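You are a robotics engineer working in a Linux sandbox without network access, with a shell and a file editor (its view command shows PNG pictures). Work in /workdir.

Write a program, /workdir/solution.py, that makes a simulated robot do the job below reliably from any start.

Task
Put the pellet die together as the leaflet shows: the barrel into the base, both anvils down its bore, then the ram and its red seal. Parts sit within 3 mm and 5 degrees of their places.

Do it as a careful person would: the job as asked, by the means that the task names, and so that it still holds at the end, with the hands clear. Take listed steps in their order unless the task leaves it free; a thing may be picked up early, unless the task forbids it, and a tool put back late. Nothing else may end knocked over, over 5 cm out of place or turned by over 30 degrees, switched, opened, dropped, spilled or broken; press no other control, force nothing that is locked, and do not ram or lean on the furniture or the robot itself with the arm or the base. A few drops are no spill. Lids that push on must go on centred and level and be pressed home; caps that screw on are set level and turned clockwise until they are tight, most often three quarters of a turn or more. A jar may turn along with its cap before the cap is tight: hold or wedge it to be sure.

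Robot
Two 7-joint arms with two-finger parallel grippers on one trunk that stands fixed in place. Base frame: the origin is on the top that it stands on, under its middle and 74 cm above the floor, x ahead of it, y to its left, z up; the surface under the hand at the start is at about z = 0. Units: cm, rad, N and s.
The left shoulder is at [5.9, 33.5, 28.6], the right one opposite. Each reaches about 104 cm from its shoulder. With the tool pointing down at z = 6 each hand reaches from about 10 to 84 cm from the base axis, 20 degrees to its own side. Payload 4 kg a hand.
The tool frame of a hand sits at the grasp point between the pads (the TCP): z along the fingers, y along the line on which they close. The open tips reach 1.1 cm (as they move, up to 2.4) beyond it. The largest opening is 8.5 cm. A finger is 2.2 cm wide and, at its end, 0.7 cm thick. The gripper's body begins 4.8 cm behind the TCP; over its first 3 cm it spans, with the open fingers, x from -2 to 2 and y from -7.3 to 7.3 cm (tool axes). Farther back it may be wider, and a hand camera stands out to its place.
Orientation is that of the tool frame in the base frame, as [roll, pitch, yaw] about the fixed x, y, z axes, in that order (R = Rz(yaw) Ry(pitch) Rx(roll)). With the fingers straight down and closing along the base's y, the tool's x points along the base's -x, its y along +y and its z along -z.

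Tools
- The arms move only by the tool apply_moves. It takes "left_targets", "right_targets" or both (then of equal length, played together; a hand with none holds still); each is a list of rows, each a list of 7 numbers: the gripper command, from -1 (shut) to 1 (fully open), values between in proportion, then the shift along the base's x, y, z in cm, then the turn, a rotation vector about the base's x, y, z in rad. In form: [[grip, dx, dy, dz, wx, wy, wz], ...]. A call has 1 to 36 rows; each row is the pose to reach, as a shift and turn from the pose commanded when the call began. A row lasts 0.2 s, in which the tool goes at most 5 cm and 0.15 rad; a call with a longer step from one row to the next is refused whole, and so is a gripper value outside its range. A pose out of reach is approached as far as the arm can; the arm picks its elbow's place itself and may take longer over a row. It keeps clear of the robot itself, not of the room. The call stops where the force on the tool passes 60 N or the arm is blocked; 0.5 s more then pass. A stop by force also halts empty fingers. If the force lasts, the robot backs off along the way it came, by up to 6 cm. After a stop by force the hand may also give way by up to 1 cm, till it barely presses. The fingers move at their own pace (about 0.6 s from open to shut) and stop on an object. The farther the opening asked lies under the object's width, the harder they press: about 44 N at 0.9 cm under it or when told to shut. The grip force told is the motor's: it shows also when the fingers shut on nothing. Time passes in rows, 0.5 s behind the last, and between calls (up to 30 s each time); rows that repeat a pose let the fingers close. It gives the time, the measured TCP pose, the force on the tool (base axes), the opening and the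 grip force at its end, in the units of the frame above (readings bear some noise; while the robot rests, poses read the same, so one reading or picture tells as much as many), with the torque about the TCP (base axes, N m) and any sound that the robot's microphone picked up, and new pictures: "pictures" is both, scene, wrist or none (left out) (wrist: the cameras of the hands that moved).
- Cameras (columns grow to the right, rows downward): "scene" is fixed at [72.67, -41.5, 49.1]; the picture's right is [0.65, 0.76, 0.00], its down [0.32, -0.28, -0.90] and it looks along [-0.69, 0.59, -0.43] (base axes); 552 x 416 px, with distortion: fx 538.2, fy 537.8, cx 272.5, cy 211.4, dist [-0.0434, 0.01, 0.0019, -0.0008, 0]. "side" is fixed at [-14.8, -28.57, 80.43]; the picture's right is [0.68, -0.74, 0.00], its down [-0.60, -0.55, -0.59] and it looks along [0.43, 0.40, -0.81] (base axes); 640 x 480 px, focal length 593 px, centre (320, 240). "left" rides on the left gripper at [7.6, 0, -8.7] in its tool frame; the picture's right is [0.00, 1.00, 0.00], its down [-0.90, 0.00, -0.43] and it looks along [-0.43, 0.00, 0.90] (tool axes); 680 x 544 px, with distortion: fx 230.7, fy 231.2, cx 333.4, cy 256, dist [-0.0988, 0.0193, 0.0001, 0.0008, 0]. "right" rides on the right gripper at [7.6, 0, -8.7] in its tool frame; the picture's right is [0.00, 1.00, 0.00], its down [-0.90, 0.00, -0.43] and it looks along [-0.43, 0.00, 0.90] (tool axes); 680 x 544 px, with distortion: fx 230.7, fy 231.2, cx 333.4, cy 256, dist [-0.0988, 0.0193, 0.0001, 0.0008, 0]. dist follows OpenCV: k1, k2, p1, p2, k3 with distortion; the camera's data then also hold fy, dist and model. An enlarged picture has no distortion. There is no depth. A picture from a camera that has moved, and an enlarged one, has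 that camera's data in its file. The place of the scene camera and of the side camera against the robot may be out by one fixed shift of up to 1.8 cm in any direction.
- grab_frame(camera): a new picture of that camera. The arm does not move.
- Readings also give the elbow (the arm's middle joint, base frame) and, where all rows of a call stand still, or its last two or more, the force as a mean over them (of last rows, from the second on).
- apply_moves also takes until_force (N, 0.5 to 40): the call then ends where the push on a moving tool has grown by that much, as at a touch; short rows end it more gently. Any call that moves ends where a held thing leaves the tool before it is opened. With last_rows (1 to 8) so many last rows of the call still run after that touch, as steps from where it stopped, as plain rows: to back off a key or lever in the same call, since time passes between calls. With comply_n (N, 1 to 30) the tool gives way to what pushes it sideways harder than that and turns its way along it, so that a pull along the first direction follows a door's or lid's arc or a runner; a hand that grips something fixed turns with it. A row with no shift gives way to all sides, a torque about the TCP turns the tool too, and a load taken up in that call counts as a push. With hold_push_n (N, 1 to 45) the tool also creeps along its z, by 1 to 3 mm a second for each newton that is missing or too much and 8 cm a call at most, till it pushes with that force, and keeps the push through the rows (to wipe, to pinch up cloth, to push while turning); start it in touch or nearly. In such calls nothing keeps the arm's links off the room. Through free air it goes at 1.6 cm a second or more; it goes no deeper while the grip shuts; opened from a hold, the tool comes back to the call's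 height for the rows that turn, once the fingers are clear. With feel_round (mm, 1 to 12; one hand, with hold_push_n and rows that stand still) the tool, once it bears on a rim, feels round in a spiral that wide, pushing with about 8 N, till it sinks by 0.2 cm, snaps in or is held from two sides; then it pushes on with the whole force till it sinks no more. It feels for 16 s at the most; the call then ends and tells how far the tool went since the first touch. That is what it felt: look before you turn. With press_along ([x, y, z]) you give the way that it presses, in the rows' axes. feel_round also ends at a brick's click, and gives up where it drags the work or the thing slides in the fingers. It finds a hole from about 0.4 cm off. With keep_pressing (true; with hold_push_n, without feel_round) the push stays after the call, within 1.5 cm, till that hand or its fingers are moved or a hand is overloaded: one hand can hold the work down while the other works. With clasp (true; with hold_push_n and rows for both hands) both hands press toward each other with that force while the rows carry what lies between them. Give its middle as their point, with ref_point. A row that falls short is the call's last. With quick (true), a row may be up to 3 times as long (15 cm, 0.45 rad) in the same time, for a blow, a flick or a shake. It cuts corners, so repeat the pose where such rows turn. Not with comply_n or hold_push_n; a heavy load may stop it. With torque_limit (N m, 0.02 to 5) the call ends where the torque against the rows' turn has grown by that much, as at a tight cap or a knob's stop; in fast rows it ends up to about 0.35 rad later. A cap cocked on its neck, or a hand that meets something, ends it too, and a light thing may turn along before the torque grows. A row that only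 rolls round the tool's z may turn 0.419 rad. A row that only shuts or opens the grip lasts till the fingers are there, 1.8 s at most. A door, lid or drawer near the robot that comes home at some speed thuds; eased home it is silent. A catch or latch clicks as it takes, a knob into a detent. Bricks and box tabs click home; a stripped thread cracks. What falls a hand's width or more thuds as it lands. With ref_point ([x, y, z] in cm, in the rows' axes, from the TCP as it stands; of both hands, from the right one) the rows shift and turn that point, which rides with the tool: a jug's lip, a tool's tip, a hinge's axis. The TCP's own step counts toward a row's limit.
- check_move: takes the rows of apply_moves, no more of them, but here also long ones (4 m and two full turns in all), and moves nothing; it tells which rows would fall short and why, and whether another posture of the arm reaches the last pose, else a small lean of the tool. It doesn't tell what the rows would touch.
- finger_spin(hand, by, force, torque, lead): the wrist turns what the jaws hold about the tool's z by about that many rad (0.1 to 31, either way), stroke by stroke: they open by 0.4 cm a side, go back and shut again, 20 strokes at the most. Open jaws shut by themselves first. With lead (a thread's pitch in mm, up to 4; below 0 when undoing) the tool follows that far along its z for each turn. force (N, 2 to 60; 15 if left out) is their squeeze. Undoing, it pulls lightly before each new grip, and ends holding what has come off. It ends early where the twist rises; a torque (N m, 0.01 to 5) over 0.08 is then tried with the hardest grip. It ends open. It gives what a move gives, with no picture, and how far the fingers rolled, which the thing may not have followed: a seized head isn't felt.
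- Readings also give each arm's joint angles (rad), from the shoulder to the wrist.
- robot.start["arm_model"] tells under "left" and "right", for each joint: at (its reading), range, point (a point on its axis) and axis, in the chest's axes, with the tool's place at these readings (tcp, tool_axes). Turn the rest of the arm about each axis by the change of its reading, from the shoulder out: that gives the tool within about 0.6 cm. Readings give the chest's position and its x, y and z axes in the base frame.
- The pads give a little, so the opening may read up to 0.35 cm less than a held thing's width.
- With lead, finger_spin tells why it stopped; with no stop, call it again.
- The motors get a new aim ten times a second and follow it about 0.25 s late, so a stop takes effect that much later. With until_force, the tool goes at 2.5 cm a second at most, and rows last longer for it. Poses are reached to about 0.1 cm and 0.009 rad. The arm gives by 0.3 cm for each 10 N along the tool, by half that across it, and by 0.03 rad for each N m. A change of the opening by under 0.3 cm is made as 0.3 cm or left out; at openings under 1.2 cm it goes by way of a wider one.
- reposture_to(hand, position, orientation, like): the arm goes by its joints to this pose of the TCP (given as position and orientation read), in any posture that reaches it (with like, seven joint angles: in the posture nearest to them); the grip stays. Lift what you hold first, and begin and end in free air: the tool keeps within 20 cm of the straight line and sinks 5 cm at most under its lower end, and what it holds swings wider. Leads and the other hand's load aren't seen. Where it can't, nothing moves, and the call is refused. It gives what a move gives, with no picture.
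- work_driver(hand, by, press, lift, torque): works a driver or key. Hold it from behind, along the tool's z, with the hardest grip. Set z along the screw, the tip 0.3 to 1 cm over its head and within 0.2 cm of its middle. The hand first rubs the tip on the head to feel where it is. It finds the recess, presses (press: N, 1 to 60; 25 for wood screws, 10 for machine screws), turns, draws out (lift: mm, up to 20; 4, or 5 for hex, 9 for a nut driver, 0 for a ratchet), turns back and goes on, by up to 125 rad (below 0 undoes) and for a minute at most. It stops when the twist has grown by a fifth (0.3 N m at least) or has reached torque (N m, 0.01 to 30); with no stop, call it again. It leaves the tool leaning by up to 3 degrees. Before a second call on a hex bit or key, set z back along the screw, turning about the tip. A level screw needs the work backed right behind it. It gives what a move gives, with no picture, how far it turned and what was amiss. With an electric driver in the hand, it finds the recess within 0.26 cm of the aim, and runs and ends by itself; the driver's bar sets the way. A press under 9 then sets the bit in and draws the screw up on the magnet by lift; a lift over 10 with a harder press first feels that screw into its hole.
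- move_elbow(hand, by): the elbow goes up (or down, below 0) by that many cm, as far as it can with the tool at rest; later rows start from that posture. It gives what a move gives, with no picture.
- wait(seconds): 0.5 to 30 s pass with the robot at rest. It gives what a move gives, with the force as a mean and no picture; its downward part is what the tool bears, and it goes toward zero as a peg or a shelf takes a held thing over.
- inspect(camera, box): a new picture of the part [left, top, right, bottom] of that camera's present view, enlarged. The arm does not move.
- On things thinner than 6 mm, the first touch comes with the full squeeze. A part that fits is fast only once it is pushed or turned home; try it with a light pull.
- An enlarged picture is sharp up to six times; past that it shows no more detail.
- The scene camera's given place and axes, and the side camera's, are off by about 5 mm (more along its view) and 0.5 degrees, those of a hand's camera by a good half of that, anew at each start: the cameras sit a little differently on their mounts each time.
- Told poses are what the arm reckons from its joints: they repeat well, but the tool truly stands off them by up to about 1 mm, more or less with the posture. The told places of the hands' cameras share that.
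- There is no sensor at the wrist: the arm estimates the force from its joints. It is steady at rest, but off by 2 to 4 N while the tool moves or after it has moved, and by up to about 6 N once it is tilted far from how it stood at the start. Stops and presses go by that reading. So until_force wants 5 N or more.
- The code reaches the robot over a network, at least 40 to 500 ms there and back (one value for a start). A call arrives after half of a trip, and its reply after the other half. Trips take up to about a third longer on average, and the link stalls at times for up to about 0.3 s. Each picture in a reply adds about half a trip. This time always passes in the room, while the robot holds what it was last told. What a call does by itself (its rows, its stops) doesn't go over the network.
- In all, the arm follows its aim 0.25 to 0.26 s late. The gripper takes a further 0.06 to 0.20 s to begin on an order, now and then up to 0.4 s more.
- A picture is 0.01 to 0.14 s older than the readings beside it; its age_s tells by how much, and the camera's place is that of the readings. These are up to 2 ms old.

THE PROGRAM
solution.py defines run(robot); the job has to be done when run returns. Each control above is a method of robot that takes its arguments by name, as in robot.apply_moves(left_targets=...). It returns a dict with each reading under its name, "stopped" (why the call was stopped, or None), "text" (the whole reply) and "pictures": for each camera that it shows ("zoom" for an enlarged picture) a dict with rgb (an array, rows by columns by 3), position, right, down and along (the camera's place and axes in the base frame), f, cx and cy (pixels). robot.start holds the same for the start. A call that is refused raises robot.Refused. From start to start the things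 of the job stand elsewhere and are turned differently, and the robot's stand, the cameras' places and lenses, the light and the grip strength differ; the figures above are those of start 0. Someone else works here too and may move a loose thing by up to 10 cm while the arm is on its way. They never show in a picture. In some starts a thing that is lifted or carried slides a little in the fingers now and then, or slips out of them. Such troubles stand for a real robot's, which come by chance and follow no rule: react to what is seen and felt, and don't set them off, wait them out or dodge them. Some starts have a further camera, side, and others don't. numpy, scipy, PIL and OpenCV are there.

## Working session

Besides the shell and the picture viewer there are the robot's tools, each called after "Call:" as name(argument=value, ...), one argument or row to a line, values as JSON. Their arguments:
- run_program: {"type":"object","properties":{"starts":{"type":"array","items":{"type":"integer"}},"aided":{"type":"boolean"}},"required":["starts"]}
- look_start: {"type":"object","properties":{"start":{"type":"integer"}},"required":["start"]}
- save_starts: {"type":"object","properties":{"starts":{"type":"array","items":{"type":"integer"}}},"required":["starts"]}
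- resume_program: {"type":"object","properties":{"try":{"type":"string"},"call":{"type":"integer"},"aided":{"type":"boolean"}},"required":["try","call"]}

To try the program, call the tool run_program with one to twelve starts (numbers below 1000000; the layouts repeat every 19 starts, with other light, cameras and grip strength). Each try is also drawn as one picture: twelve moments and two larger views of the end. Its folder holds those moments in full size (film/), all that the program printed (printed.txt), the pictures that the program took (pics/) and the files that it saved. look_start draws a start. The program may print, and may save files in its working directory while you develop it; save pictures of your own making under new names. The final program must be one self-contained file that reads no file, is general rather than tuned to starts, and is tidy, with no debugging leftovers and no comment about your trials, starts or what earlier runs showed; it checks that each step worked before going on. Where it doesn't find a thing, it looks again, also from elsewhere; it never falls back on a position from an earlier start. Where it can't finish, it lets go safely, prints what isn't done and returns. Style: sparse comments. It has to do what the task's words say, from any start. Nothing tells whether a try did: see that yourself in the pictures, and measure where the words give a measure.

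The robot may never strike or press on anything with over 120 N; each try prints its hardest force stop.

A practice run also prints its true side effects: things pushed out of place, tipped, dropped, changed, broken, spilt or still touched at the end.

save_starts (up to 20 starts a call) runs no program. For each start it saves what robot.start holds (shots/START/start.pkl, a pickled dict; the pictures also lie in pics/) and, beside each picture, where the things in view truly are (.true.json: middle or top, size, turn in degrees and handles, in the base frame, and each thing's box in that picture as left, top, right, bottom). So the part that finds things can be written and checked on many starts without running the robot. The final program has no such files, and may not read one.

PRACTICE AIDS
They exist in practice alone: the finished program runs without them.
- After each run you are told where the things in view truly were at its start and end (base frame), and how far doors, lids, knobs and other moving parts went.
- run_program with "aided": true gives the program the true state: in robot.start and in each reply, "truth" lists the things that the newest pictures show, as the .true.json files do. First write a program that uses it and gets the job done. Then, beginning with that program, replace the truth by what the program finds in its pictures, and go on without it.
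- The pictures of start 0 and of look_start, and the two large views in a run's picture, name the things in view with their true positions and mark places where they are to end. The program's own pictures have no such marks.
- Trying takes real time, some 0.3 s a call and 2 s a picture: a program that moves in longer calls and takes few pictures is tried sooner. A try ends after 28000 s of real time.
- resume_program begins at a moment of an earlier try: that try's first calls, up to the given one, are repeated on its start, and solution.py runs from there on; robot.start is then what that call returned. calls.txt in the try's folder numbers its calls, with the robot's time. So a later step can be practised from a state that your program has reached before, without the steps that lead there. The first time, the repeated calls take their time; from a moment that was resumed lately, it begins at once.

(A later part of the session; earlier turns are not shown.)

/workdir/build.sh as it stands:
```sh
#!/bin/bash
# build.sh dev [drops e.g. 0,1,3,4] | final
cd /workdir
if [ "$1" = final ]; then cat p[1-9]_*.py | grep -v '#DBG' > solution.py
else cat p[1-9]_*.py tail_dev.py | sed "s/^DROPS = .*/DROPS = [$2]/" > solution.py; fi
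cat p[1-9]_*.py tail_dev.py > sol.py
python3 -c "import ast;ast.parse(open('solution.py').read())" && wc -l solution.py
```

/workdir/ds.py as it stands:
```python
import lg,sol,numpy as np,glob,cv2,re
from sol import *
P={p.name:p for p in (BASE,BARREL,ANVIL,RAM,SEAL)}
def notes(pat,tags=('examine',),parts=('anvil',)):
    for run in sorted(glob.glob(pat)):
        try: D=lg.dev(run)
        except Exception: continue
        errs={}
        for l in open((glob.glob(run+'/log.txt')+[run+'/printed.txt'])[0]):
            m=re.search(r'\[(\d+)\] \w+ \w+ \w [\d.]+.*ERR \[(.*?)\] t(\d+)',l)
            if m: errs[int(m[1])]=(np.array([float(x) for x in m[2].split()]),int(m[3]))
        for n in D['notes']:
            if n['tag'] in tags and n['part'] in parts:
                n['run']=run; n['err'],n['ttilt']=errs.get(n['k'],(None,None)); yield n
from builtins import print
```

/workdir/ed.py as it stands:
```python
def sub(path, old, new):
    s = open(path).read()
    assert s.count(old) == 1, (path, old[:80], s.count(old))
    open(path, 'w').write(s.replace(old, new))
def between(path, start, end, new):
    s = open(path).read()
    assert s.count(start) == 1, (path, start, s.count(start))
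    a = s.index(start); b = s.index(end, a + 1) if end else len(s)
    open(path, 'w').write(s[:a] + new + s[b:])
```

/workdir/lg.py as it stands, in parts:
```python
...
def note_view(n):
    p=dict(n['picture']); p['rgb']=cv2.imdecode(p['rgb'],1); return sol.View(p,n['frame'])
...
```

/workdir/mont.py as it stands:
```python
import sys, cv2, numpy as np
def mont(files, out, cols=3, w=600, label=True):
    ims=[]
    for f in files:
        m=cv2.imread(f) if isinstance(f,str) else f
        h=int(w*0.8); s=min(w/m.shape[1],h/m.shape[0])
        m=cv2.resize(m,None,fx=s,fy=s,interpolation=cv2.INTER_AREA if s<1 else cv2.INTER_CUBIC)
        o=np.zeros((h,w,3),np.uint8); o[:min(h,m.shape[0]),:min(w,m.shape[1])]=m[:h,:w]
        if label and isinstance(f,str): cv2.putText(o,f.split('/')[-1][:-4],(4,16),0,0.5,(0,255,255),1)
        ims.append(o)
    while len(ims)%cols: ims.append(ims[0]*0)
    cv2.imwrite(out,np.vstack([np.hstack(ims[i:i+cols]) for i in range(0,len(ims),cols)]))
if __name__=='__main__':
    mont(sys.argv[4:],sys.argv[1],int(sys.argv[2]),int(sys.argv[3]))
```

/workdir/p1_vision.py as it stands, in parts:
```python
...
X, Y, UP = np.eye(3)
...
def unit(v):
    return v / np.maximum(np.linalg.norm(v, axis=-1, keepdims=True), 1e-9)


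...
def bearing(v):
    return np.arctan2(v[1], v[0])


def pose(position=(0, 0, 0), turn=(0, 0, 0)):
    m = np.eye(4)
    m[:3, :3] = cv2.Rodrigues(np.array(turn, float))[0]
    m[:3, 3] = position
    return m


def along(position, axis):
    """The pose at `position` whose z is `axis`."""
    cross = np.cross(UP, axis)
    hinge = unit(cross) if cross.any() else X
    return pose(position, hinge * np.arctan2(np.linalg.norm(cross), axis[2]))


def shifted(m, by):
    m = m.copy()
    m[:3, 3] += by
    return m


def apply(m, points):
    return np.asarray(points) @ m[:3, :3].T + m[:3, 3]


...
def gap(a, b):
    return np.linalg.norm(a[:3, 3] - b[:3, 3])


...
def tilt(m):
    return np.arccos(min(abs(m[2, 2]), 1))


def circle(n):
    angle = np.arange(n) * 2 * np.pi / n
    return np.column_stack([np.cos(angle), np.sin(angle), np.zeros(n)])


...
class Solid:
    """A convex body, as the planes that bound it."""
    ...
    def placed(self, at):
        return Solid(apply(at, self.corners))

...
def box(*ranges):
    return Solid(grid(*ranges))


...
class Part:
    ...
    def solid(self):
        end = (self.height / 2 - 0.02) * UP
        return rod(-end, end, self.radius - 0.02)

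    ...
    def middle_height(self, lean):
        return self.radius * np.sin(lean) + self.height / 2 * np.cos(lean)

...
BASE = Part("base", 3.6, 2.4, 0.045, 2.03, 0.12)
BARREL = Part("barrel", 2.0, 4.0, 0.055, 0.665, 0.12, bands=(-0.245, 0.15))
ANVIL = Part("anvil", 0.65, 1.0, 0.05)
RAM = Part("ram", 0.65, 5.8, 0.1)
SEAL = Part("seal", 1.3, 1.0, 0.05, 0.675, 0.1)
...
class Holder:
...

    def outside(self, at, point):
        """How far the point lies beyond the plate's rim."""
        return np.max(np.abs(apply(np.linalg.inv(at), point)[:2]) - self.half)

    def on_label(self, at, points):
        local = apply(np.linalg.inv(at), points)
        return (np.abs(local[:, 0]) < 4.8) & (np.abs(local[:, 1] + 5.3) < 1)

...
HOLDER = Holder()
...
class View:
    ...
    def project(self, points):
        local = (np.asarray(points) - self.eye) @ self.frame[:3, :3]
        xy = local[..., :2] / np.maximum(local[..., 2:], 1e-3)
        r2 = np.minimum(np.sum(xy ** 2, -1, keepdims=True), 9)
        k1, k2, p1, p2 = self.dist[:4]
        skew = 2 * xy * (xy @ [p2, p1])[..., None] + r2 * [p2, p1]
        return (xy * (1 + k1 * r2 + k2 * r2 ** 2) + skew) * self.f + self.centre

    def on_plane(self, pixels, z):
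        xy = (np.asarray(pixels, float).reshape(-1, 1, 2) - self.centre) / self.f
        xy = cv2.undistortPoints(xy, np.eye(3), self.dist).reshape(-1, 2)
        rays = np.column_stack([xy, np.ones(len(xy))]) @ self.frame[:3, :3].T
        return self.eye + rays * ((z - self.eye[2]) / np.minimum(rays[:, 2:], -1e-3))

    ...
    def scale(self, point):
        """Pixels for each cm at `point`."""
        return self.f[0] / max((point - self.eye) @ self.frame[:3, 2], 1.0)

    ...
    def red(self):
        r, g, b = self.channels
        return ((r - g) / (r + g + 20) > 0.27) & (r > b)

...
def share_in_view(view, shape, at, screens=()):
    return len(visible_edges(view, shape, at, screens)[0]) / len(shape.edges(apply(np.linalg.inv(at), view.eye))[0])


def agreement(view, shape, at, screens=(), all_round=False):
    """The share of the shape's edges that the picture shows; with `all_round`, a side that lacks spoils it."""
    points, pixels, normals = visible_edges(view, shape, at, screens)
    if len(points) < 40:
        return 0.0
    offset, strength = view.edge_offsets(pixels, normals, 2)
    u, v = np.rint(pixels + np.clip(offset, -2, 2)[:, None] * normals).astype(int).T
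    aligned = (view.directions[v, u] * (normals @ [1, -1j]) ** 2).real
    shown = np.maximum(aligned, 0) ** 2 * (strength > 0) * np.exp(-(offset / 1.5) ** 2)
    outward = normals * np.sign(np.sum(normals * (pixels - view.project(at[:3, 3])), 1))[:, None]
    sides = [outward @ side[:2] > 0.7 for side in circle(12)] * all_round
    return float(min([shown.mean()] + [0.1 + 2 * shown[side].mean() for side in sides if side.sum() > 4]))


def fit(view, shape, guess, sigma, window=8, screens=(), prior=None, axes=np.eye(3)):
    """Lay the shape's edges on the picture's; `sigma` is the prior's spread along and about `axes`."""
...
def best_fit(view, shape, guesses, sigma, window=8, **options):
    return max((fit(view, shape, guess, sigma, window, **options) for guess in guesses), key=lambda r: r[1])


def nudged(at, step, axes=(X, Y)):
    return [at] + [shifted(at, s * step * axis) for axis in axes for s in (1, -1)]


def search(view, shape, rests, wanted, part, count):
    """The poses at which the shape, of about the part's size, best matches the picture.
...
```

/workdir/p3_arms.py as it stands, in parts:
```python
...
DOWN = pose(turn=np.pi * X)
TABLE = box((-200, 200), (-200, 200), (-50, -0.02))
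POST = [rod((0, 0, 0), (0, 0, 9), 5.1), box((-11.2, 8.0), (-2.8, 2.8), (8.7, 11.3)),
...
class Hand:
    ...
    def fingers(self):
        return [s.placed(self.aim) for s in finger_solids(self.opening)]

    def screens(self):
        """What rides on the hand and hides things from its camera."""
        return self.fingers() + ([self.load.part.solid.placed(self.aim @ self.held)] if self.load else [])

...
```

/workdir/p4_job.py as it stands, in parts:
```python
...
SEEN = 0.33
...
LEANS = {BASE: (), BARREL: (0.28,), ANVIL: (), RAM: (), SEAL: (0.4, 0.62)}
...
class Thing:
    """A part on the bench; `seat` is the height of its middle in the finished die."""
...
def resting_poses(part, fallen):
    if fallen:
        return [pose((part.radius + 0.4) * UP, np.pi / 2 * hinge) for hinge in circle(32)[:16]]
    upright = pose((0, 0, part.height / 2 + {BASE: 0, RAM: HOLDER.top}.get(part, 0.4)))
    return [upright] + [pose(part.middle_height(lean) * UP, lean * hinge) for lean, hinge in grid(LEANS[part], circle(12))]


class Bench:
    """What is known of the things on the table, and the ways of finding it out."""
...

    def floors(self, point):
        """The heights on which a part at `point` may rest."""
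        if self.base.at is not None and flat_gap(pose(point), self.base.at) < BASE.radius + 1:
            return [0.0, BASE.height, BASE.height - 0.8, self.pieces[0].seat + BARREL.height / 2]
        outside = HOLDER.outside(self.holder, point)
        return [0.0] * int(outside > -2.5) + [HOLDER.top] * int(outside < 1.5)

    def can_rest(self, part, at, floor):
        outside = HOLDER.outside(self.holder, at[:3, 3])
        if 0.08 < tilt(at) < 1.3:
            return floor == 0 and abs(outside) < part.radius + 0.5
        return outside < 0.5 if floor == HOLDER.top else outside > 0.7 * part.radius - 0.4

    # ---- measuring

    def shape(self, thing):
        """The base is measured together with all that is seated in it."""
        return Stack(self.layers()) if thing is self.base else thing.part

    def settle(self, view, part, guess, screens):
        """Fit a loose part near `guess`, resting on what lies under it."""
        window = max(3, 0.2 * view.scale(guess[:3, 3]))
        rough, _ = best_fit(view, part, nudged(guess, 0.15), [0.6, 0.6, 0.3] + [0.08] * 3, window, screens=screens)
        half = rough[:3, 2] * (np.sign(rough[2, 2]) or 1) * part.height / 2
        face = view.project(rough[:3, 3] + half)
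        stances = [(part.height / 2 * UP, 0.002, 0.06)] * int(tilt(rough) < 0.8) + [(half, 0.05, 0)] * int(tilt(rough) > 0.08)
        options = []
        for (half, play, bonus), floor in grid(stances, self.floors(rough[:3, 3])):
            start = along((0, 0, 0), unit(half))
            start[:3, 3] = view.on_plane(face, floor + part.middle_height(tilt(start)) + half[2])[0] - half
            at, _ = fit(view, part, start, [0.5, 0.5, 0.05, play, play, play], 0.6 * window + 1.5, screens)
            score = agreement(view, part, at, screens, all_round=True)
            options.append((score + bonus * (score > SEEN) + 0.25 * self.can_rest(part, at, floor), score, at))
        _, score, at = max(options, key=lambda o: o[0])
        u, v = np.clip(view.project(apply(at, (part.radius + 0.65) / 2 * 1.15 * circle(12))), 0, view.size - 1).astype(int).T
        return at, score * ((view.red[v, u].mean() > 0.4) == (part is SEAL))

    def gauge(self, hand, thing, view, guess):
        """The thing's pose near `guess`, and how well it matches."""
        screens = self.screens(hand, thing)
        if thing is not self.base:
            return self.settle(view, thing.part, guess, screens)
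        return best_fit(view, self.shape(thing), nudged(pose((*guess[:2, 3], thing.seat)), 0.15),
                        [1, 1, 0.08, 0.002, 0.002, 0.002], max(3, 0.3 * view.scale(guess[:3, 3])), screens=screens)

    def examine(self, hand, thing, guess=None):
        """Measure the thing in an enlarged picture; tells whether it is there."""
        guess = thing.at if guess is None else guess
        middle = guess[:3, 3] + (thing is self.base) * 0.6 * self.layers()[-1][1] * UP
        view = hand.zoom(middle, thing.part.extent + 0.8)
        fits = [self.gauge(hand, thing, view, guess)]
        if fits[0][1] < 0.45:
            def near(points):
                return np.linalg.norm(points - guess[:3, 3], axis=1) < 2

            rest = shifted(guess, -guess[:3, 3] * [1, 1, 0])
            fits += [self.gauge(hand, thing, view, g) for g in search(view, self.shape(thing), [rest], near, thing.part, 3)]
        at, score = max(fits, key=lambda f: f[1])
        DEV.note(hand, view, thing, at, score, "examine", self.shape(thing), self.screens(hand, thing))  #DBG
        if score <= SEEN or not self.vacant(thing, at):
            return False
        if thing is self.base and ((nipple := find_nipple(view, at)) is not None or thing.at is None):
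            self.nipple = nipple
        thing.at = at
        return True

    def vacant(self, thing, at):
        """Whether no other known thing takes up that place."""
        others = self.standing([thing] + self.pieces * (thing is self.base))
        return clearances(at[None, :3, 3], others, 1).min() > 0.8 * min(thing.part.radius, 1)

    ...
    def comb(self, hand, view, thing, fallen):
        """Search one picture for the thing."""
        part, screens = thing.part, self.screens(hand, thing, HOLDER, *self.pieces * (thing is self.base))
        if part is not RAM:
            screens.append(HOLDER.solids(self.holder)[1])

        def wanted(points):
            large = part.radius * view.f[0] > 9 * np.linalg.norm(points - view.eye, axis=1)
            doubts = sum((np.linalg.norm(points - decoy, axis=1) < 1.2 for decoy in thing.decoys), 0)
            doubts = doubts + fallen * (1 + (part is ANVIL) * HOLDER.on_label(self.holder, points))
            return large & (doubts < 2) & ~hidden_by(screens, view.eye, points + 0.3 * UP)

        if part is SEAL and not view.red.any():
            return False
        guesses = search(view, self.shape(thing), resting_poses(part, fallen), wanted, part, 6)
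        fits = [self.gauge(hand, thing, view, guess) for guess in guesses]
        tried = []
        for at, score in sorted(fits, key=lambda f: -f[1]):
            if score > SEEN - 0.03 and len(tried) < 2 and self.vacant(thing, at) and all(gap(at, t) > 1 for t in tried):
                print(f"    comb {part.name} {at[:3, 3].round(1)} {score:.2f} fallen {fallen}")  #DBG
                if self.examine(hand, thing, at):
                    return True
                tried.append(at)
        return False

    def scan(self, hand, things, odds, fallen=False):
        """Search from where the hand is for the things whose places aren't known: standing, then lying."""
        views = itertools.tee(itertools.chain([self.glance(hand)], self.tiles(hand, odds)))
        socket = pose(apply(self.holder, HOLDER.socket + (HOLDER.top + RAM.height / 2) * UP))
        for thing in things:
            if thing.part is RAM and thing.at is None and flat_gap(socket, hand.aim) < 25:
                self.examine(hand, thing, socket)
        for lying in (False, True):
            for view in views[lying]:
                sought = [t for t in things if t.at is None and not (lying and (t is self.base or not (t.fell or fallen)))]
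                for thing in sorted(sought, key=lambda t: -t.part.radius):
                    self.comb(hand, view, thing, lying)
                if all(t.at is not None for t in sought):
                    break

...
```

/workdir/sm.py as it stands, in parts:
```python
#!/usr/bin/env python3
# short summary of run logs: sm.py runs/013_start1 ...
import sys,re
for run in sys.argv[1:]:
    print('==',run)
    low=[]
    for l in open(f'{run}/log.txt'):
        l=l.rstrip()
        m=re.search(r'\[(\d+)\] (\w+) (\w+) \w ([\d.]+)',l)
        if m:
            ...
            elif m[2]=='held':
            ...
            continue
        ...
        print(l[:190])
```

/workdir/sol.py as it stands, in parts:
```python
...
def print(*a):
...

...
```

View /workdir/v/a.jpg

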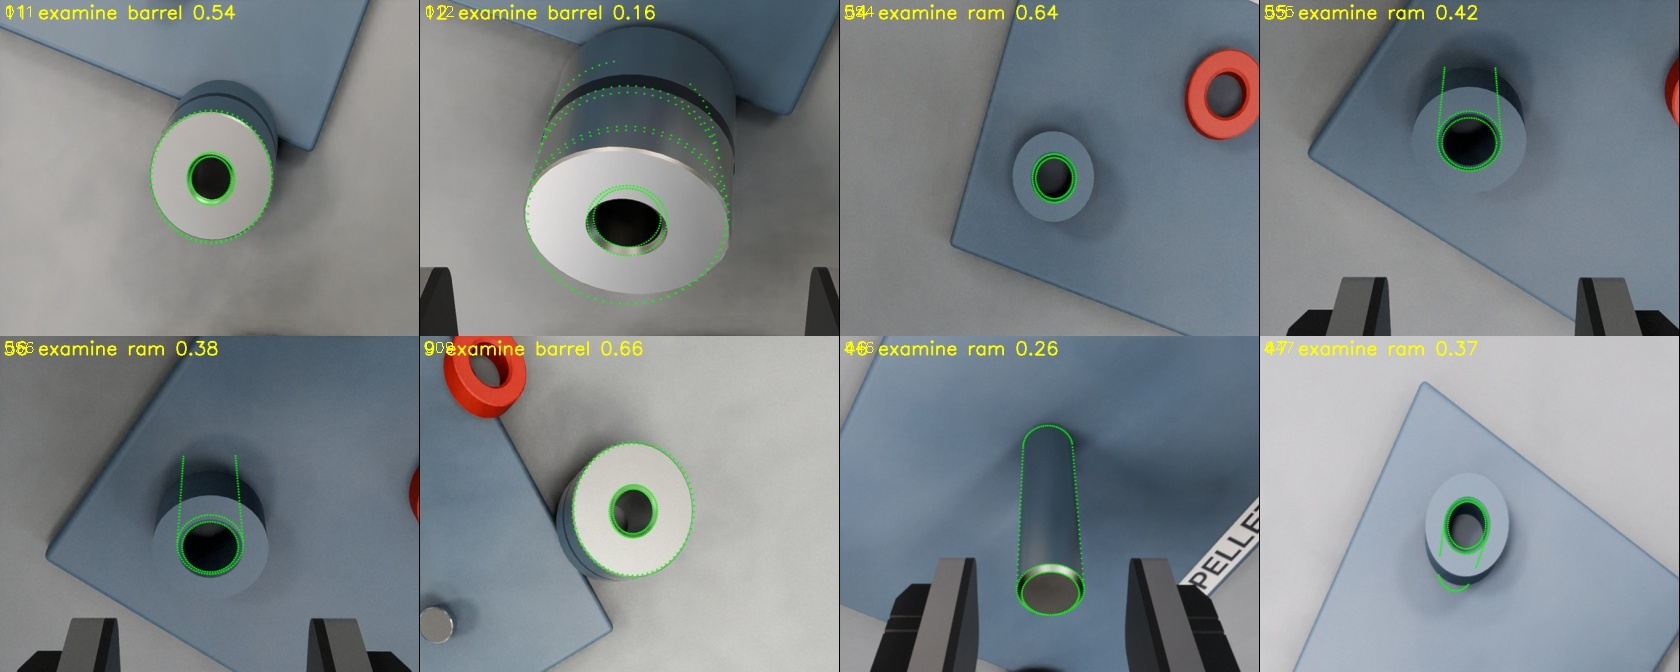

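```bash
cd /workdir && cat > e1.py <<'E'
from ed import *
sub('p1_vision.py','''    def outside(self, at, point):
        """How far the point lies beyond the plate's rim."""
        return np.max(np.abs(apply(np.linalg.inv(at), point)[:2]) - self.half)
''','''    def rim(self, at, point):
        """How far the point lies beyond the plate's rim, and the way that leads out from the plate there."""
        local = apply(np.linalg.inv(at), point)[:2]
        beyond = np.abs(local) - self.half
        way = unit(np.maximum(beyond, 0) + 1e-6 * (beyond == beyond.max()))
        return beyond @ way, at[:3, :2] @ (way * np.sign(local))
''')
between('p4_job.py','    def floors(self, point):','    # ---- measuring','''    def from_die(self, points):
        return np.inf if self.base.at is None else np.linalg.norm((points - self.base.at[:3, 3])[..., :2], axis=-1)

    def ledges(self):
        """The heights and radii of the die's level faces."""
        barrel = self.pieces[0]
        return [(BASE.height, BASE.radius), (barrel.seat + (1 if barrel.seated else -1) * BARREL.height / 2, BARREL.radius)]

    def floors(self, point):
        """The heights on which a part at `point` may rest."""
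        outside, _ = HOLDER.rim(self.holder, point)
        ledges = [height for height, radius in self.ledges() if self.from_die(point) < radius + 1]
        return [0.0] * int(outside > -2.5) + [HOLDER.top] * int(outside < 1.5) + ledges

    def can_rest(self, part, at, floor):
        outside, _ = HOLDER.rim(self.holder, at[:3, 3])
        if 0.08 < tilt(at) < 1.3:
            return floor == 0 and abs(outside) < part.radius + 0.6
        if floor == 0:
            return min(outside, self.from_die(at[:3, 3]) - BASE.radius) > min(part.radius, part.middle_height(tilt(at)) + 1) - 0.3
        return outside < 0.5 if floor == HOLDER.top else self.from_die(at[:3, 3]) < dict(self.ledges())[floor]

''')
between('p4_job.py','    def settle(self, view, part, guess, screens):','    def gauge(self','''    def stances(self, part, rough):
        """The ways in which a part that is roughly so placed may rest: (axis, floor, play of the axis, bonus)."""
        axis, floors = rough[:3, 2] * (np.sign(rough[2, 2]) or 1), self.floors(rough[:3, 3])
        outside, away = HOLDER.rim(self.holder, rough[:3, 3])
        stances = [(axis, floor, 0.05, 0) for floor in floors if tilt(rough) > 0.08]
        if tilt(rough) < 0.8:
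            stances += [(UP, floor, 0.002, 0.06) for floor in floors]
        if tilt(rough) < 0.8 and abs(outside) < part.radius + 0.6:
            stances += [(np.cos(lean) * UP + np.sin(lean) * away, 0.0, 0.08, 0) for lean in LEANS[part]]
        return stances

    def is_mimic(self, view, part, at):
        """Whether the fit lies on something else: only the seal is red, and the socket's hole looks like an end face."""
        ring = view.project(apply(at, 0.575 * (part.radius + 0.65) * circle(12)))
        u, v = np.clip(ring, 0, view.size - 1).astype(int).T
        mouth = apply(self.holder, HOLDER.socket + HOLDER.socket_top * UP)
        face = view.on_plane(view.project(at[:3, 3] + part.height / 2 * UP), mouth[2])[0]
        on_hole = part.radius < 1 and tilt(at) < 0.8 and np.linalg.norm(face - mouth) < 0.4
        return on_hole or (view.red[v, u].mean() > 0.4) != (part is SEAL)

    def settle(self, view, part, guess, screens):
        """Fit a loose part near `guess`, resting on what lies under it."""
        window = max(3, 0.2 * view.scale(guess[:3, 3]))
        rough, _ = best_fit(view, part, nudged(guess, 0.15), [0.6, 0.6, 0.3] + [0.08] * 3, window, screens=screens)
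        face = view.project(rough[:3, 3] + rough[:3, 2] * (np.sign(rough[2, 2]) or 1) * part.height / 2)
        options = []
        for axis, floor, play, bonus in self.stances(part, rough):
            start, half = along((0, 0, 0), axis), axis * part.height / 2
            start[:3, 3] = view.on_plane(face, floor + part.middle_height(tilt(start)) + half[2])[0] - half
            at, _ = fit(view, part, start, [0.5, 0.5, 0.05, play, play, play], 0.6 * window + 1.5, screens)
            score = agreement(view, part, at, screens, all_round=part is not RAM or tilt(at) > 0.8)
            options.append((score + bonus * (score > SEEN) + 0.25 * self.can_rest(part, at, floor), score, at))
        _, score, at = max(options, key=lambda o: o[0])
        return at, 0.0 if self.is_mimic(view, part, at) else score

''')
sub('p4_job.py','''.min() > 0.8 * min(thing.part.radius, 1)''','''.min() > 0.35''')
E
python3 e1.py && ./build.sh dev && cat > t_ex.py <<'E'
# offline: re-run settle on logged examine notes, guess = logged fit (or previous fit of that part)
import sys,re,time
from ds import *
from multiprocessing import Pool
def holder_of(n):
    for c in n['screens']:
        if len(c)==8 and abs(c[:,2].max()-0.78)<0.12 and abs(np.linalg.norm(c[0]-c[4])-18)<0.1:
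            return pose((*c.mean(0)[:2],0), bearing(c[4]-c[0])*UP)
def bench(n):
    b=Bench.__new__(Bench); b.holder=holder_of(n); b.base=Thing(BASE,1.2,seated=True)
    b.pieces=[Thing(BARREL,3.6)]
    for c in n['screens']:
        if len(c)==32 and abs(np.ptp(c[:,0])-7.1)<0.15 and abs(c[:,2].mean()-1.2)<0.3: b.base.at=pose(c.mean(0))
        if len(c)==32 and abs(np.ptp(c[:,0])-3.92)<0.1 and abs(c[:,2].mean()-3.6)<0.2: b.pieces[0].seated=True
    return b
def one(n):
    if holder_of(n) is None or n['err'] is None: return None
    b=bench(n); v=lg.note_view(n); t=time.process_time()
    at,s=b.settle(v,P[n['part']],n['at'],[Solid(c) for c in n['screens']])
    true=n['at'][:3,3]-n['err']
    return n['run'][5:],n['k'],n['part'],n['score'],s,np.linalg.norm(n['err']),np.linalg.norm(at[:3,3]-true),np.degrees(tilt(n['at'])),np.degrees(tilt(at)),n['ttilt'],time.process_time()-t
if __name__=='__main__':
    ns=list(notes(sys.argv[1],('examine',),('anvil','barrel','ram','seal')))
    with Pool(8) as p: rs=[r for r in p.map(one,ns) if r]
    for r in rs:
        if r[4]<0.45 and r[6]<0.6 or (r[4]>0.3 and (r[6]>0.45 or abs(r[8]-min(r[9],180-r[9]))>5)) or abs(r[3]-r[4])>0.12: print('%s %d %s score %.2f->%.2f err %.2f->%.2f tilt %.0f->%.0f true %d'%r[:-1])
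    print(len(rs),'mean cpu',np.mean([r[-1] for r in rs]))
E
nproc; time OMP_NUM_THREADS=1 python3 t_ex.py 'runs/01[56]_*'
```

```text
1830 solution.py
2multiprocessing.pool.RemoteTraceback: 
"""
Traceback (most recent call last):
  File "/workdir/t_ex.py", line 19, in one
    at,s=b.settle(v,P[n['part']],n['at'],[Solid(c) for c in n['screens']])
         ~~~~~~~~^^^^^^^^^^^^^^^^^^^^^^^^^^^^^^^^^^^^^^^^^^^^^^^^^^^^^^^^^
  File "/workdir/sol.py", line 1014, in settle
    score = agreement(view, part, at, screens, all_round=part is not RAM or tilt(at) > 0.8)
  File "/workdir/sol.py", line 417, in agreement
    sides = [outward @ side[:2] > 0.7 for side in circle(12)] * all_round
            ~~~~~~~~~~~~~~~~~~~~~~~~~~~~~~~~~~~~~~~~~~~~~~~~~~^~~~~~~~~~~
TypeError: can't multiply sequence by non-int of type 'numpy.bool'
"""

The above exception was the direct cause of the following exception:

Traceback (most recent call last):
  File "/workdir/t_ex.py", line 24, in <module>
    with Pool(8) as p: rs=[r for r in p.map(one,ns) if r]
                                      ~~~~~^^^^^^^^
TypeError: can't multiply sequence by non-int of type 'numpy.bool'

real	0m25.572s
user	0m46.309s
sys	0m2.102s
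```

```bash
cd /workdir && python3 - <<'E'
from ed import *
sub('p1_vision.py','''for side in circle(12)] * all_round''','''for side in circle(12) if all_round]''')
E
./build.sh dev; sed -i 's/Pool(8)/Pool(2)/' t_ex.py; time OMP_NUM_THREADS=1 python3 t_ex.py 'runs/01[56]_*'
```

```text
1830 solution.py
015_start12 3 barrel score 0.27->0.71 err 0.85->0.14 tilt 0->16 true 16
015_start17 15 ram score 0.05->0.05 err 0.18->0.23 tilt 0->0 true 0
015_start17 16 ram score 0.05->0.06 err 0.14->0.30 tilt 0->0 true 0
015_start5 33 ram score 0.94->0.00 err 0.16->0.16 tilt 0->0 true 0
015_start7 1 ram score 0.73->0.73 err 0.50->0.50 tilt 0->0 true 0
015_start7 3 barrel score 0.70->0.70 err 0.50->0.51 tilt 18->17 true 18
015_start7 4 seal score 0.75->0.75 err 0.54->0.54 tilt 0->0 true 0
015_start7 5 anvil score 0.57->0.57 err 0.51->0.51 tilt 0->0 true 0
015_start7 6 anvil score 0.50->0.50 err 0.51->0.51 tilt 0->0 true 0
015_start7 7 anvil score 0.42->0.42 err 0.01->0.01 tilt 0->0 true 0
015_start7 64 anvil score 0.22->0.13 err 5.93->0.22 tilt 90->90 true 180
015_start7 66 anvil score 0.20->0.11 err 5.90->0.28 tilt 90->90 true 180
015_start7 67 anvil score 0.24->0.10 err 2.58->0.48 tilt 89->88 true 180
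015_start7 68 anvil score 0.41->0.40 err 28.36->28.30 tilt 0->0 true 180
015_start8 5 anvil score 0.37->0.38 err 0.11->0.11 tilt 0->0 true 0
015_start8 6 anvil score 0.45->0.45 err 0.15->0.15 tilt 0->0 true 0
016_start13 11 barrel score 0.54->0.80 err 0.64->0.20 tilt 0->18 true 18
016_start13 12 barrel score 0.16->0.79 err 0.75->0.12 tilt 0->17 true 18
016_start13 13 barrel score 0.54->0.81 err 0.64->0.19 tilt 0->18 true 18
016_start13 14 barrel score 0.16->0.19 err 0.60->0.31 tilt 0->15 true 18
016_start13 17 barrel score 0.23->0.79 err 0.96->0.23 tilt 0->17 true 18
016_start13 54 ram score 0.64->0.00 err 15.26->15.26 tilt 0->0 true 90
016_start13 55 ram score 0.42->0.00 err 16.61->16.61 tilt 0->0 true 90
016_start13 56 ram score 0.38->0.00 err 17.02->17.02 tilt 0->0 true 90
016_start13 58 ram score 0.58->0.00 err 15.64->15.64 tilt 0->0 true 90
016_start13 59 ram score 0.42->0.00 err 16.64->17.14 tilt 0->0 true 90
016_start13 61 ram score 0.55->0.00 err 15.61->15.61 tilt 0->0 true 90
016_start13 62 ram score 0.42->0.00 err 16.64->17.07 tilt 0->0 true 90
016_start13 64 ram score 0.39->0.00 err 15.63->15.63 tilt 0->0 true 90
016_start13 65 ram score 0.41->0.00 err 16.67->17.10 tilt 0->0 true 90
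016_start13 67 ram score 0.46->0.00 err 15.63->15.63 tilt 0->0 true 90
016_start13 68 ram score 0.42->0.00 err 16.68->16.68 tilt 0->0 true 90
016_start13 69 ram score 0.13->0.00 err 18.09->18.09 tilt 0->0 true 90
016_start13 70 ram score 0.56->0.00 err 15.60->15.60 tilt 0->0 true 90
016_start13 71 ram score 0.41->0.00 err 16.62->16.62 tilt 0->0 true 90
016_start13 73 ram score 0.53->0.00 err 15.65->15.65 tilt 0->0 true 90
016_start13 74 ram score 0.42->0.00 err 16.64->16.64 tilt 0->0 true 90
016_start13 76 ram score 0.58->0.00 err 15.57->15.57 tilt 0->0 true 90
016_start13 77 ram score 0.41->0.00 err 16.61->17.10 tilt 0->0 true 90
016_start13 79 ram score 0.57->0.00 err 15.61->15.61 tilt 0->0 true 90
016_start13 80 ram score 0.42->0.00 err 16.63->17.06 tilt 0->0 true 90
016_start13 81 ram score 0.13->0.00 err 18.10->18.10 tilt 0->0 true 90
016_start14 6 anvil score 0.44->0.44 err 0.07->0.07 tilt 0->0 true 0
016_start14 15 ram score 0.12->0.18 err 0.05->0.06 tilt 0->0 true 0
016_start14 16 ram score 0.13->0.19 err 0.05->0.05 tilt 0->0 true 0
016_start14 44 ram score 0.25->0.00 err 19.86->19.86 tilt 0->0 true 90
016_start15 21 anvil score 0.44->0.44 err 0.06->0.06 tilt 0->0 true 0
016_start15 22 anvil score 0.42->0.42 err 0.02->0.02 tilt 0->0 true 0
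016_start15 41 ram score 0.15->0.12 err 0.64->0.40 tilt 89->89 true 90
016_start15 42 ram score 0.32->0.32 err 0.13->0.13 tilt 90->90 true 90
016_start15 43 ram score 0.34->0.34 err 21.78->21.78 tilt 88->88 true 90
016_start15 44 ram score 0.26->0.00 err 25.46->25.46 tilt 0->0 true 90
016_start15 45 ram score 0.32->0.00 err 25.47->25.47 tilt 0->0 true 90
016_start15 47 ram score 0.25->0.00 err 25.47->25.47 tilt 0->0 true 90
016_start15 48 ram score 0.25->0.00 err 25.47->25.47 tilt 0->0 true 90
016_start15 50 ram score 0.24->0.00 err 25.47->25.47 tilt 0->0 true 90
016_start15 52 ram score 0.28->0.26 err 0.10->0.11 tilt 89->90 true 90
016_start15 53 ram score 0.36->0.34 err 0.10->0.11 tilt 90->90 true 90
016_start15 55 ram score 0.42->0.41 err 0.71->0.71 tilt 89->89 true 90
016_start16 3 barrel score 0.33->0.73 err 0.69->0.13 tilt 0->15 true 16
016_start16 10 barrel score 0.53->0.72 err 0.61->0.09 tilt 0->16 true 16
016_start16 11 barrel score 0.16->0.72 err 0.68->0.09 tilt 0->15 true 16
016_start16 12 barrel score 0.51->0.72 err 0.62->0.09 tilt 0->16 true 16
016_start16 13 barrel score 0.16->0.73 err 0.69->0.08 tilt 0->15 true 16
016_start16 16 barrel score 0.26->0.11 err 22.94->23.79 tilt 0->0 true 16
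016_start16 18 barrel score 0.36->0.76 err 0.75->0.13 tilt 0->15 true 16
016_start16 19 barrel score 0.16->0.78 err 0.74->0.12 tilt 0->15 true 16
016_start16 20 barrel score 0.54->0.73 err 0.72->0.12 tilt 0->15 true 16
016_start16 21 barrel score 0.18->0.81 err 0.74->0.14 tilt 0->15 true 16
016_start16 24 barrel score 0.33->0.82 err 0.35->0.16 tilt 16->15 true 16
016_start18 40 ram score 0.93->0.00 err 0.23->0.23 tilt 0->0 true 0
016_start19 9 barrel score 0.66->0.66 err 0.64->0.64 tilt 0->0 true 13
016_start19 10 barrel score 0.23->0.86 err 0.65->0.12 tilt 0->13 true 13
016_start19 11 barrel score 0.66->0.66 err 0.65->0.65 tilt 0->0 true 13
016_start19 12 barrel score 0.23->0.87 err 0.66->0.13 tilt 0->13 true 13
016_start19 39 ram score 0.89->0.00 err 0.25->0.25 tilt 0->0 true 0
016_start19 43 ram score 0.29->0.00 err 5.26->5.26 tilt 0->0 true 0
016_start19 45 ram score 0.60->0.74 err 0.22->0.22 tilt 0->0 true 0
016_start19 46 ram score 0.26->0.67 err 0.22->0.22 tilt 0->0 true 0
016_start19 47 ram score 0.37->0.00 err 5.85->5.85 tilt 0->0 true 0
016_start19 49 ram score 0.65->0.00 err 6.64->6.64 tilt 0->0 true 0
016_start19 51 ram score 0.61->0.00 err 6.74->6.74 tilt 0->0 true 0
016_start19 53 ram score 0.62->0.00 err 6.74->6.74 tilt 0->0 true 0
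016_start19 55 ram score 0.63->0.00 err 6.72->6.72 tilt 0->0 true 0
016_start19 57 ram score 0.64->0.00 err 6.71->6.71 tilt 0->0 true 0
016_start19 59 ram score 0.63->0.00 err 6.70->6.70 tilt 0->0 true 0
016_start19 61 ram score 0.64->0.00 err 6.71->6.71 tilt 0->0 true 0
413 mean cpu 0.21075946190072647
real	0m47.643s
user	1m30.763s
sys	0m0.598s
```

```bash
cd /workdir && python3 mont.py v/a.jpg 4 420 runs/015_start17/dbg/015.jpg runs/016_start14/dbg/015.jpg runs/016_start15/dbg/041.jpg runs/016_start15/dbg/042.jpg runs/016_start15/dbg/043.jpg runs/016_start15/dbg/052.jpg runs/016_start15/dbg/053.jpg runs/016_start15/dbg/055.jpg runs/016_start15/dbg/056.jpg runs/016_start19/dbg/038.jpg runs/015_start8/dbg/005.jpg runs/015_start7/dbg/068.jpg;  python3 sm.py runs/016_start15 | grep -v 'check:\|no route' | cut -c1-170 | tail -42
```

```text
 36   52s Trying the barrel again: it slipped from the fingers.
 36   52s   look 0 at [20.  2.  1.] for ['barrel']
 42   56s   pick barrel with right cost 0.0 tilt 0.00 lean 0.00 open 5.6 twist 2.0 at [20.   1.4  2.8] t0
 66   88s   pick anvil with right cost 1.6 tilt 0.00 lean 0.00 open 3.0 twist 0.6 at [24.  -7.1  1.3] t0
 79  105s DROP anvil near [24. -7.  7.]
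 79  108s   STOPPED stopped: the held thing left the tool
 79  108s Trying the anvil again: the right arm stopped short: stopped: the held thing left the tool.
 80  110s Trying the anvil again: it slipped from the fingers.
 80  110s   look 0 at [24. -7.  1.] for ['anvil']
 87  113s   pick anvil with right cost 1.4 tilt 0.00 lean 0.00 open 3.0 twist 0.7 at [30.4 -4.2  0.5] t0
 97  130s    [24] held anvil r 0.38 [30.25 -4.08  2.51] tilt 0.3 104px/cm slid [ 0.    0.   -0.03] 0.4  ERR [-0.05  0.12  0.01] t0
111  144s   pick anvil with right cost 2.7 tilt 0.30 lean 0.30 open 3.0 twist -0.0 at [ 10.  -14.7   0.5] t0
121  159s    [32] held anvil r 0.41 [  9.78 -14.48   2.5 ] tilt 0.5 107px/cm slid [-0.01 -0.   -0.01] 0.3  ERR [-0.02  0.02  0.  ] t0
135  174s   pick ram with right cost 0.0 tilt 0.00 lean 0.00 open 3.0 twist -0.9 at [ 22.6 -11.6   3.7] t0
148  191s DROP ram near [22. 11. 14.]
148  196s   STOPPED stopped: the held thing left the tool
148  196s Trying the ram again: the right arm stopped short: stopped: the held thing left the tool.
149  197s Trying the ram again: it slipped from the fingers.
149  197s   look 0 at [22. 15.  1.] for ['ram']
159  201s    [41] examine ram r 0.15 [23.14 14.64  0.67] tilt 89.4 45px/cm  ERR [ 0.64 -0.06 -0.03] t90
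160  201s    [42] examine ram r 0.32 [22.62 14.7   0.65] tilt 89.9 45px/cm  ERR [ 0.12 -0.   -0.05] t90
161  201s    [43] examine ram r 0.34 [15.02 -5.74  1.53] tilt 88.5 38px/cm  ERR [ -7.48 -20.44   0.83] t90
164  224s   retrace 25
167  234s Trying the ram again: no grip reaches it.
167  234s   look 0 at [16. -6.  1.] for ['ram']
173  243s    [44] examine ram r 0.26 [ 21.67 -10.57   3.7 ] tilt 0.0 47px/cm  ERR [ -0.83 -25.27   3.  ] t90
175  243s    [45] examine ram r 0.32 [ 21.68 -10.58   3.7 ] tilt 0.0 47px/cm  ERR [ -0.82 -25.28   3.  ] t90
176  243s    [46] examine ram r 0.30 [ 24.55 -14.56   2.9 ] tilt 0.0 44px/cm  ERR [  2.05 -29.26   2.2 ] t90
178  243s    [47] examine ram r 0.25 [ 21.68 -10.58   3.7 ] tilt 0.0 47px/cm  ERR [ -0.82 -25.28   3.  ] t90
180  243s    [48] examine ram r 0.25 [ 21.68 -10.58   3.7 ] tilt 0.0 47px/cm  ERR [ -0.82 -25.28   3.  ] t90
181  243s    [49] examine ram r 0.29 [ 24.55 -14.56   2.9 ] tilt 0.0 44px/cm  ERR [  2.05 -29.26   2.2 ] t90
183  243s    [50] examine ram r 0.24 [ 21.69 -10.58   3.7 ] tilt 0.0 47px/cm  ERR [ -0.81 -25.28   3.  ] t90
184  243s   look 1 at [10. 12.  1.] for ['ram']
188  264s    [51] examine ram r 0.15 [ 22.34 -10.82   3.7 ] tilt 0.0 37px/cm  ERR [ -0.16 -25.52   3.  ] t90
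195  264s    [52] examine ram r 0.28 [22.59 14.73  0.69] tilt 89.5 43px/cm  ERR [ 0.09  0.03 -0.01] t90
196  264s    [53] examine ram r 0.36 [22.59 14.74  0.68] tilt 89.7 43px/cm  ERR [ 0.09  0.04 -0.02] t90
201  294s   pick ram with right cost 12.4 tilt 0.72 lean 0.85 open 3.0 twist -2.8 at [22.6 14.7  0.7] t90
211  313s    [56] held ram r 0.54 [22.42 14.65  4.53] tilt 89.8 75px/cm slid [ 0.08 -0.   -0.67] 0.7  ERR [-0.18 -0.05 -0.17] t90
218  328s    [57] examine base r 0.25 [21.51 23.61  1.2 ] tilt 0.0 56px/cm  ERR [-0.13 -0.07  0.  ] t0
220  328s Trying the ram again: the die isn't where it was.
232  342s   pick seal with right cost 1.9 tilt 0.15 lean 0.15 open 4.2 twist -2.1 at [ 26.2 -16.4   0.5] t0
271  409s real 678 s, cpu 115 s
```

View /workdir/v/a.jpg

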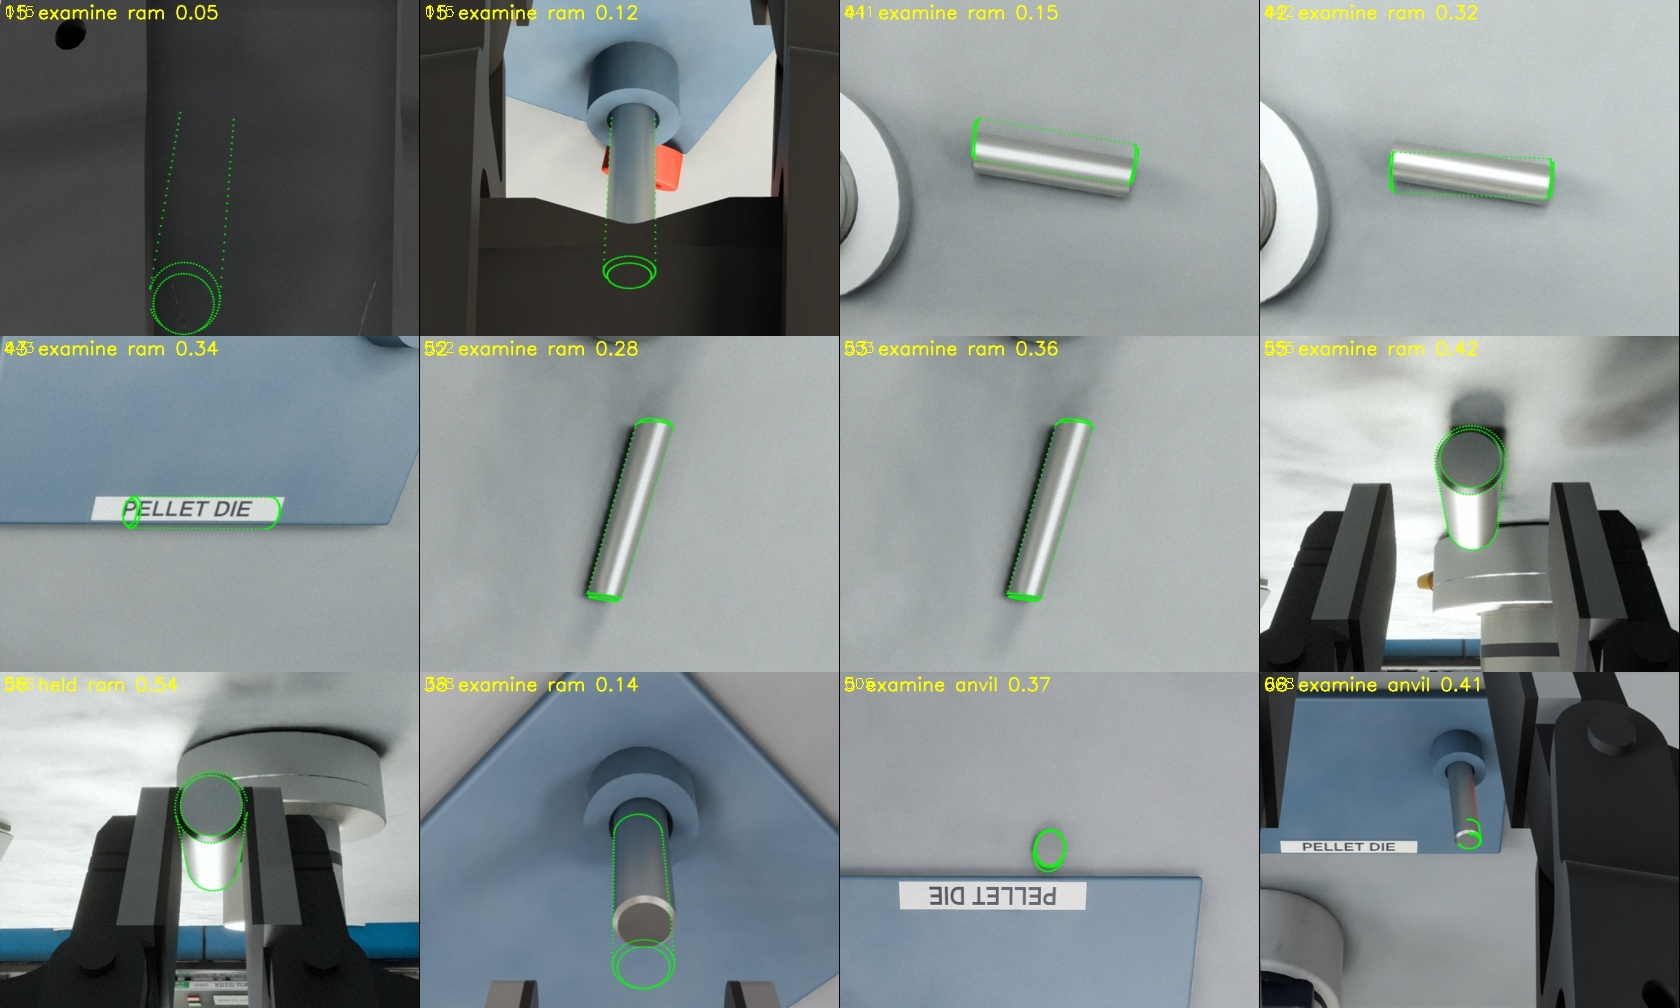

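```bash
cd /workdir && cat > e2.py <<'E'
from ed import *
sub('p1_vision.py','''def agreement(view, shape, at, screens=(), all_round=False):
    """The share of the shape's edges that the picture shows; with `all_round`, a side that lacks spoils it."""''',
'''def agreement(view, shape, at, screens=(), lacking=1.0):
    """The share of the shape's edges that the picture shows; `lacking` is the most it gets with one side missing."""''')
sub('p1_vision.py','''    sides = [outward @ side[:2] > 0.7 for side in circle(12) if all_round]
    return float(min([shown.mean()] + [0.1 + 2 * shown[side].mean() for side in sides if side.sum() > 4]))''',
'''    sides = [outward @ side[:2] > 0.7 for side in circle(12) if lacking < 1]
    return float(min([shown.mean()] + [lacking + 2 * shown[side].mean() for side in sides if side.sum() > 4]))''')
between('p4_job.py','    def is_mimic(self','    def settle(self','''    def doubt(self, view, part, at):
        """What speaks against a fit: only the seal is red, and the socket's hole looks like an end face."""
        ring = view.project(apply(at, 0.575 * (part.radius + 0.65) * circle(12)))
        u, v = np.clip(ring, 0, view.size - 1).astype(int).T
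        mouth = apply(self.holder, HOLDER.socket + HOLDER.socket_top * UP)
        face = view.on_plane(view.project(at[:3, 3] + part.height / 2 * UP), mouth[2])[0]
        on_hole = part.radius < 1 and tilt(at) < 0.8 and np.linalg.norm(face - mouth) < 0.4
        return 0.42 * on_hole + ((view.red[v, u].mean() > 0.4) != (part is SEAL))

''')
sub('p4_job.py','''all_round=part is not RAM or tilt(at) > 0.8)''','''lacking=0.3 if part is RAM else 0.1)''')
sub('p4_job.py','''        return at, 0.0 if self.is_mimic(view, part, at) else score''','''        return at, score - self.doubt(view, part, at)''')
sub('p4_job.py','''            rest = shifted(guess, -guess[:3, 3] * [1, 1, 0])
            fits += [self.gauge(hand, thing, view, g) for g in search(view, self.shape(thing), [rest], near, thing.part, 3)]
''','''            rests = [shifted(guess, -guess[:3, 3] * [1, 1, 0])] + resting_poses(thing.part, tilt(guess) > 1.2)
            guesses = search(view, self.shape(thing), rests, near, thing.part, 4)
            fits += [self.gauge(hand, thing, view, g) for g in guesses]
''')
between('p4_job.py','        if part is SEAL and not view.red.any():','    def scan(self','''        if part is SEAL and not view.red.any():
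            return False
        rests = resting_poses(part, fallen)
        guesses = search(view, self.shape(thing), rests, wanted, part, 6)
        for height, radius in self.ledges() if thing.fell else ():
            raised = [shifted(rest, (height - 0.4) * UP) for rest in rests]
            guesses += search(view, part, raised, lambda p: wanted(p) & (self.from_die(p) < radius), part, 2)
        fits = [self.gauge(hand, thing, view, guess) for guess in guesses]
        tried = []
        for at, score in sorted(fits, key=lambda f: -f[1]):
            shown = share_in_view(view, self.shape(thing), at, screens) > 0.55 and self.vacant(thing, at)
            if score > SEEN - 0.03 and shown and len(tried) < 2 and all(gap(at, t) > 1 for t in tried):
                print(f"    comb {part.name} {at[:3, 3].round(1)} {score:.2f} fallen {fallen}")  #DBG
                if self.examine(hand, thing, at):
                    return True
                tried.append(at)
        return False

''')
sub('p4_job.py','''(1 + (part is ANVIL) * HOLDER.on_label(self.holder, points))''','''(1 + HOLDER.on_label(self.holder, points))''')
sub('p3_arms.py','''        return self.fingers() + ([self.load.part.solid.placed(self.aim @ self.held)] if self.load else [])''',
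'''        load = [self.load.part.solid.placed(self.aim @ self.held)] if self.load else []
        return self.fingers() + [PALM.placed(self.aim)] + load''')
sub('p3_arms.py','''TABLE = box(''','''PALM = box((-2.2, 2.2), (-4.5, 4.5), (-9.8, -4.8))
TABLE = box(''')
E
python3 e2.py && ./build.sh dev && cat > t_ex2.py <<'E'
# offline: whole examine on logged notes with the guess of an earlier note
import sys
from t_ex import *
import builtins
class H:
    side='x'
    def __init__(s,v): s.v=v
    def zoom(s,*a): return s.v
def run_one(run,k,kprev):
    ns={n['k']:n for n in notes(run,('examine',),('anvil','barrel','ram','seal'))}
    n=ns[k]; b=bench(n); sc=[Solid(c) for c in n['screens']]
    b.screens=lambda *a: sc; b.vacant=lambda *a: True
    t=Thing(P[n['part']],0,at=ns[kprev]['at'])
    print(run,k,'guess',t.at[:3,3],'true',n['at'][:3,3]-n['err'])
    b.examine(H(lg.note_view(n)),t)
for a in sys.argv[1:]:
    r,k,p=a.split(','); run_one('runs/'+r,int(k),int(p))
E
grep -n "examine ram" runs/016_start19/log.txt | head -5; python3 t_ex2.py 016_start13,14,13 016_start15,41,41 016_start15,42,42 016_start15,52,52 016_start15,43,43 016_start19,9,9 016_start19,10,9 016_start19,38,38
```

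```text
1838 solution.py
10: 19   26s    [1] examine ram r 0.75 [ 22.66 -16.62   3.7 ] tilt 0.0 41px/cm  ERR [ 0.16 -0.02  0.  ] t0
104:177  315s    [38] examine ram l 0.14 [ 21.53 -15.82   3.7 ] tilt 0.0 68px/cm  ERR [-0.97  0.88  0.  ] t0
108:182  320s    [39] examine ram l 0.89 [ 22.28 -16.59   3.7 ] tilt 0.0 50px/cm  ERR [-0.22  0.11  0.  ] t0
111:187  326s    [40] examine ram l 0.79 [ 22.31 -16.57   3.7 ] tilt 0.0 71px/cm  ERR [-0.19  0.13  0.  ] t0
112:189  330s    [41] examine ram l 0.75 [ 22.32 -16.55   3.7 ] tilt 0.0 71px/cm  ERR [-0.18  0.15  0.  ] t0
runs/016_start13 14 guess [51.47  5.27  2.  ] true [51.8  5.5  2.5]
    [1] examine barrel x 0.83 [51.89  5.62  2.52] tilt 17.4 77px/cm
runs/016_start15 41 guess [23.14 14.64  0.67] true [22.5 14.7  0.7]
    [2] examine ram x 0.50 [22.71 14.69  0.66] tilt 89.8 45px/cm
runs/016_start15 42 guess [22.62 14.7   0.65] true [22.5 14.7  0.7]
    [3] examine ram x 0.55 [22.7  14.69  0.67] tilt 89.5 45px/cm
runs/016_start15 52 guess [22.59 14.73  0.69] true [22.5 14.7  0.7]
    [4] examine ram x 0.46 [22.6  14.74  0.67] tilt 89.8 43px/cm
runs/016_start15 43 guess [15.02 -5.74  1.53] true [22.5 14.7  0.7]
    [5] examine ram x 0.34 [15.02 -5.74  1.53] tilt 88.4 38px/cm
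runs/016_start19 9 guess [22.89  0.86  2.  ] true [22.7  0.4  2.4]
    [6] examine barrel x 0.66 [22.89  0.86  2.  ] tilt 0.0 46px/cm
runs/016_start19 10 guess [22.89  0.86  2.  ] true [22.7  0.4  2.4]
    [7] examine barrel x 0.86 [22.77  0.48  2.45] tilt 12.8 76px/cm
runs/016_start19 38 guess [ 21.53 -15.82   3.7 ] true [ 22.5 -16.7   3.7]
    [8] examine ram x 0.32 [ 22.29 -16.59   3.7 ] tilt 0.0 70px/cm
```

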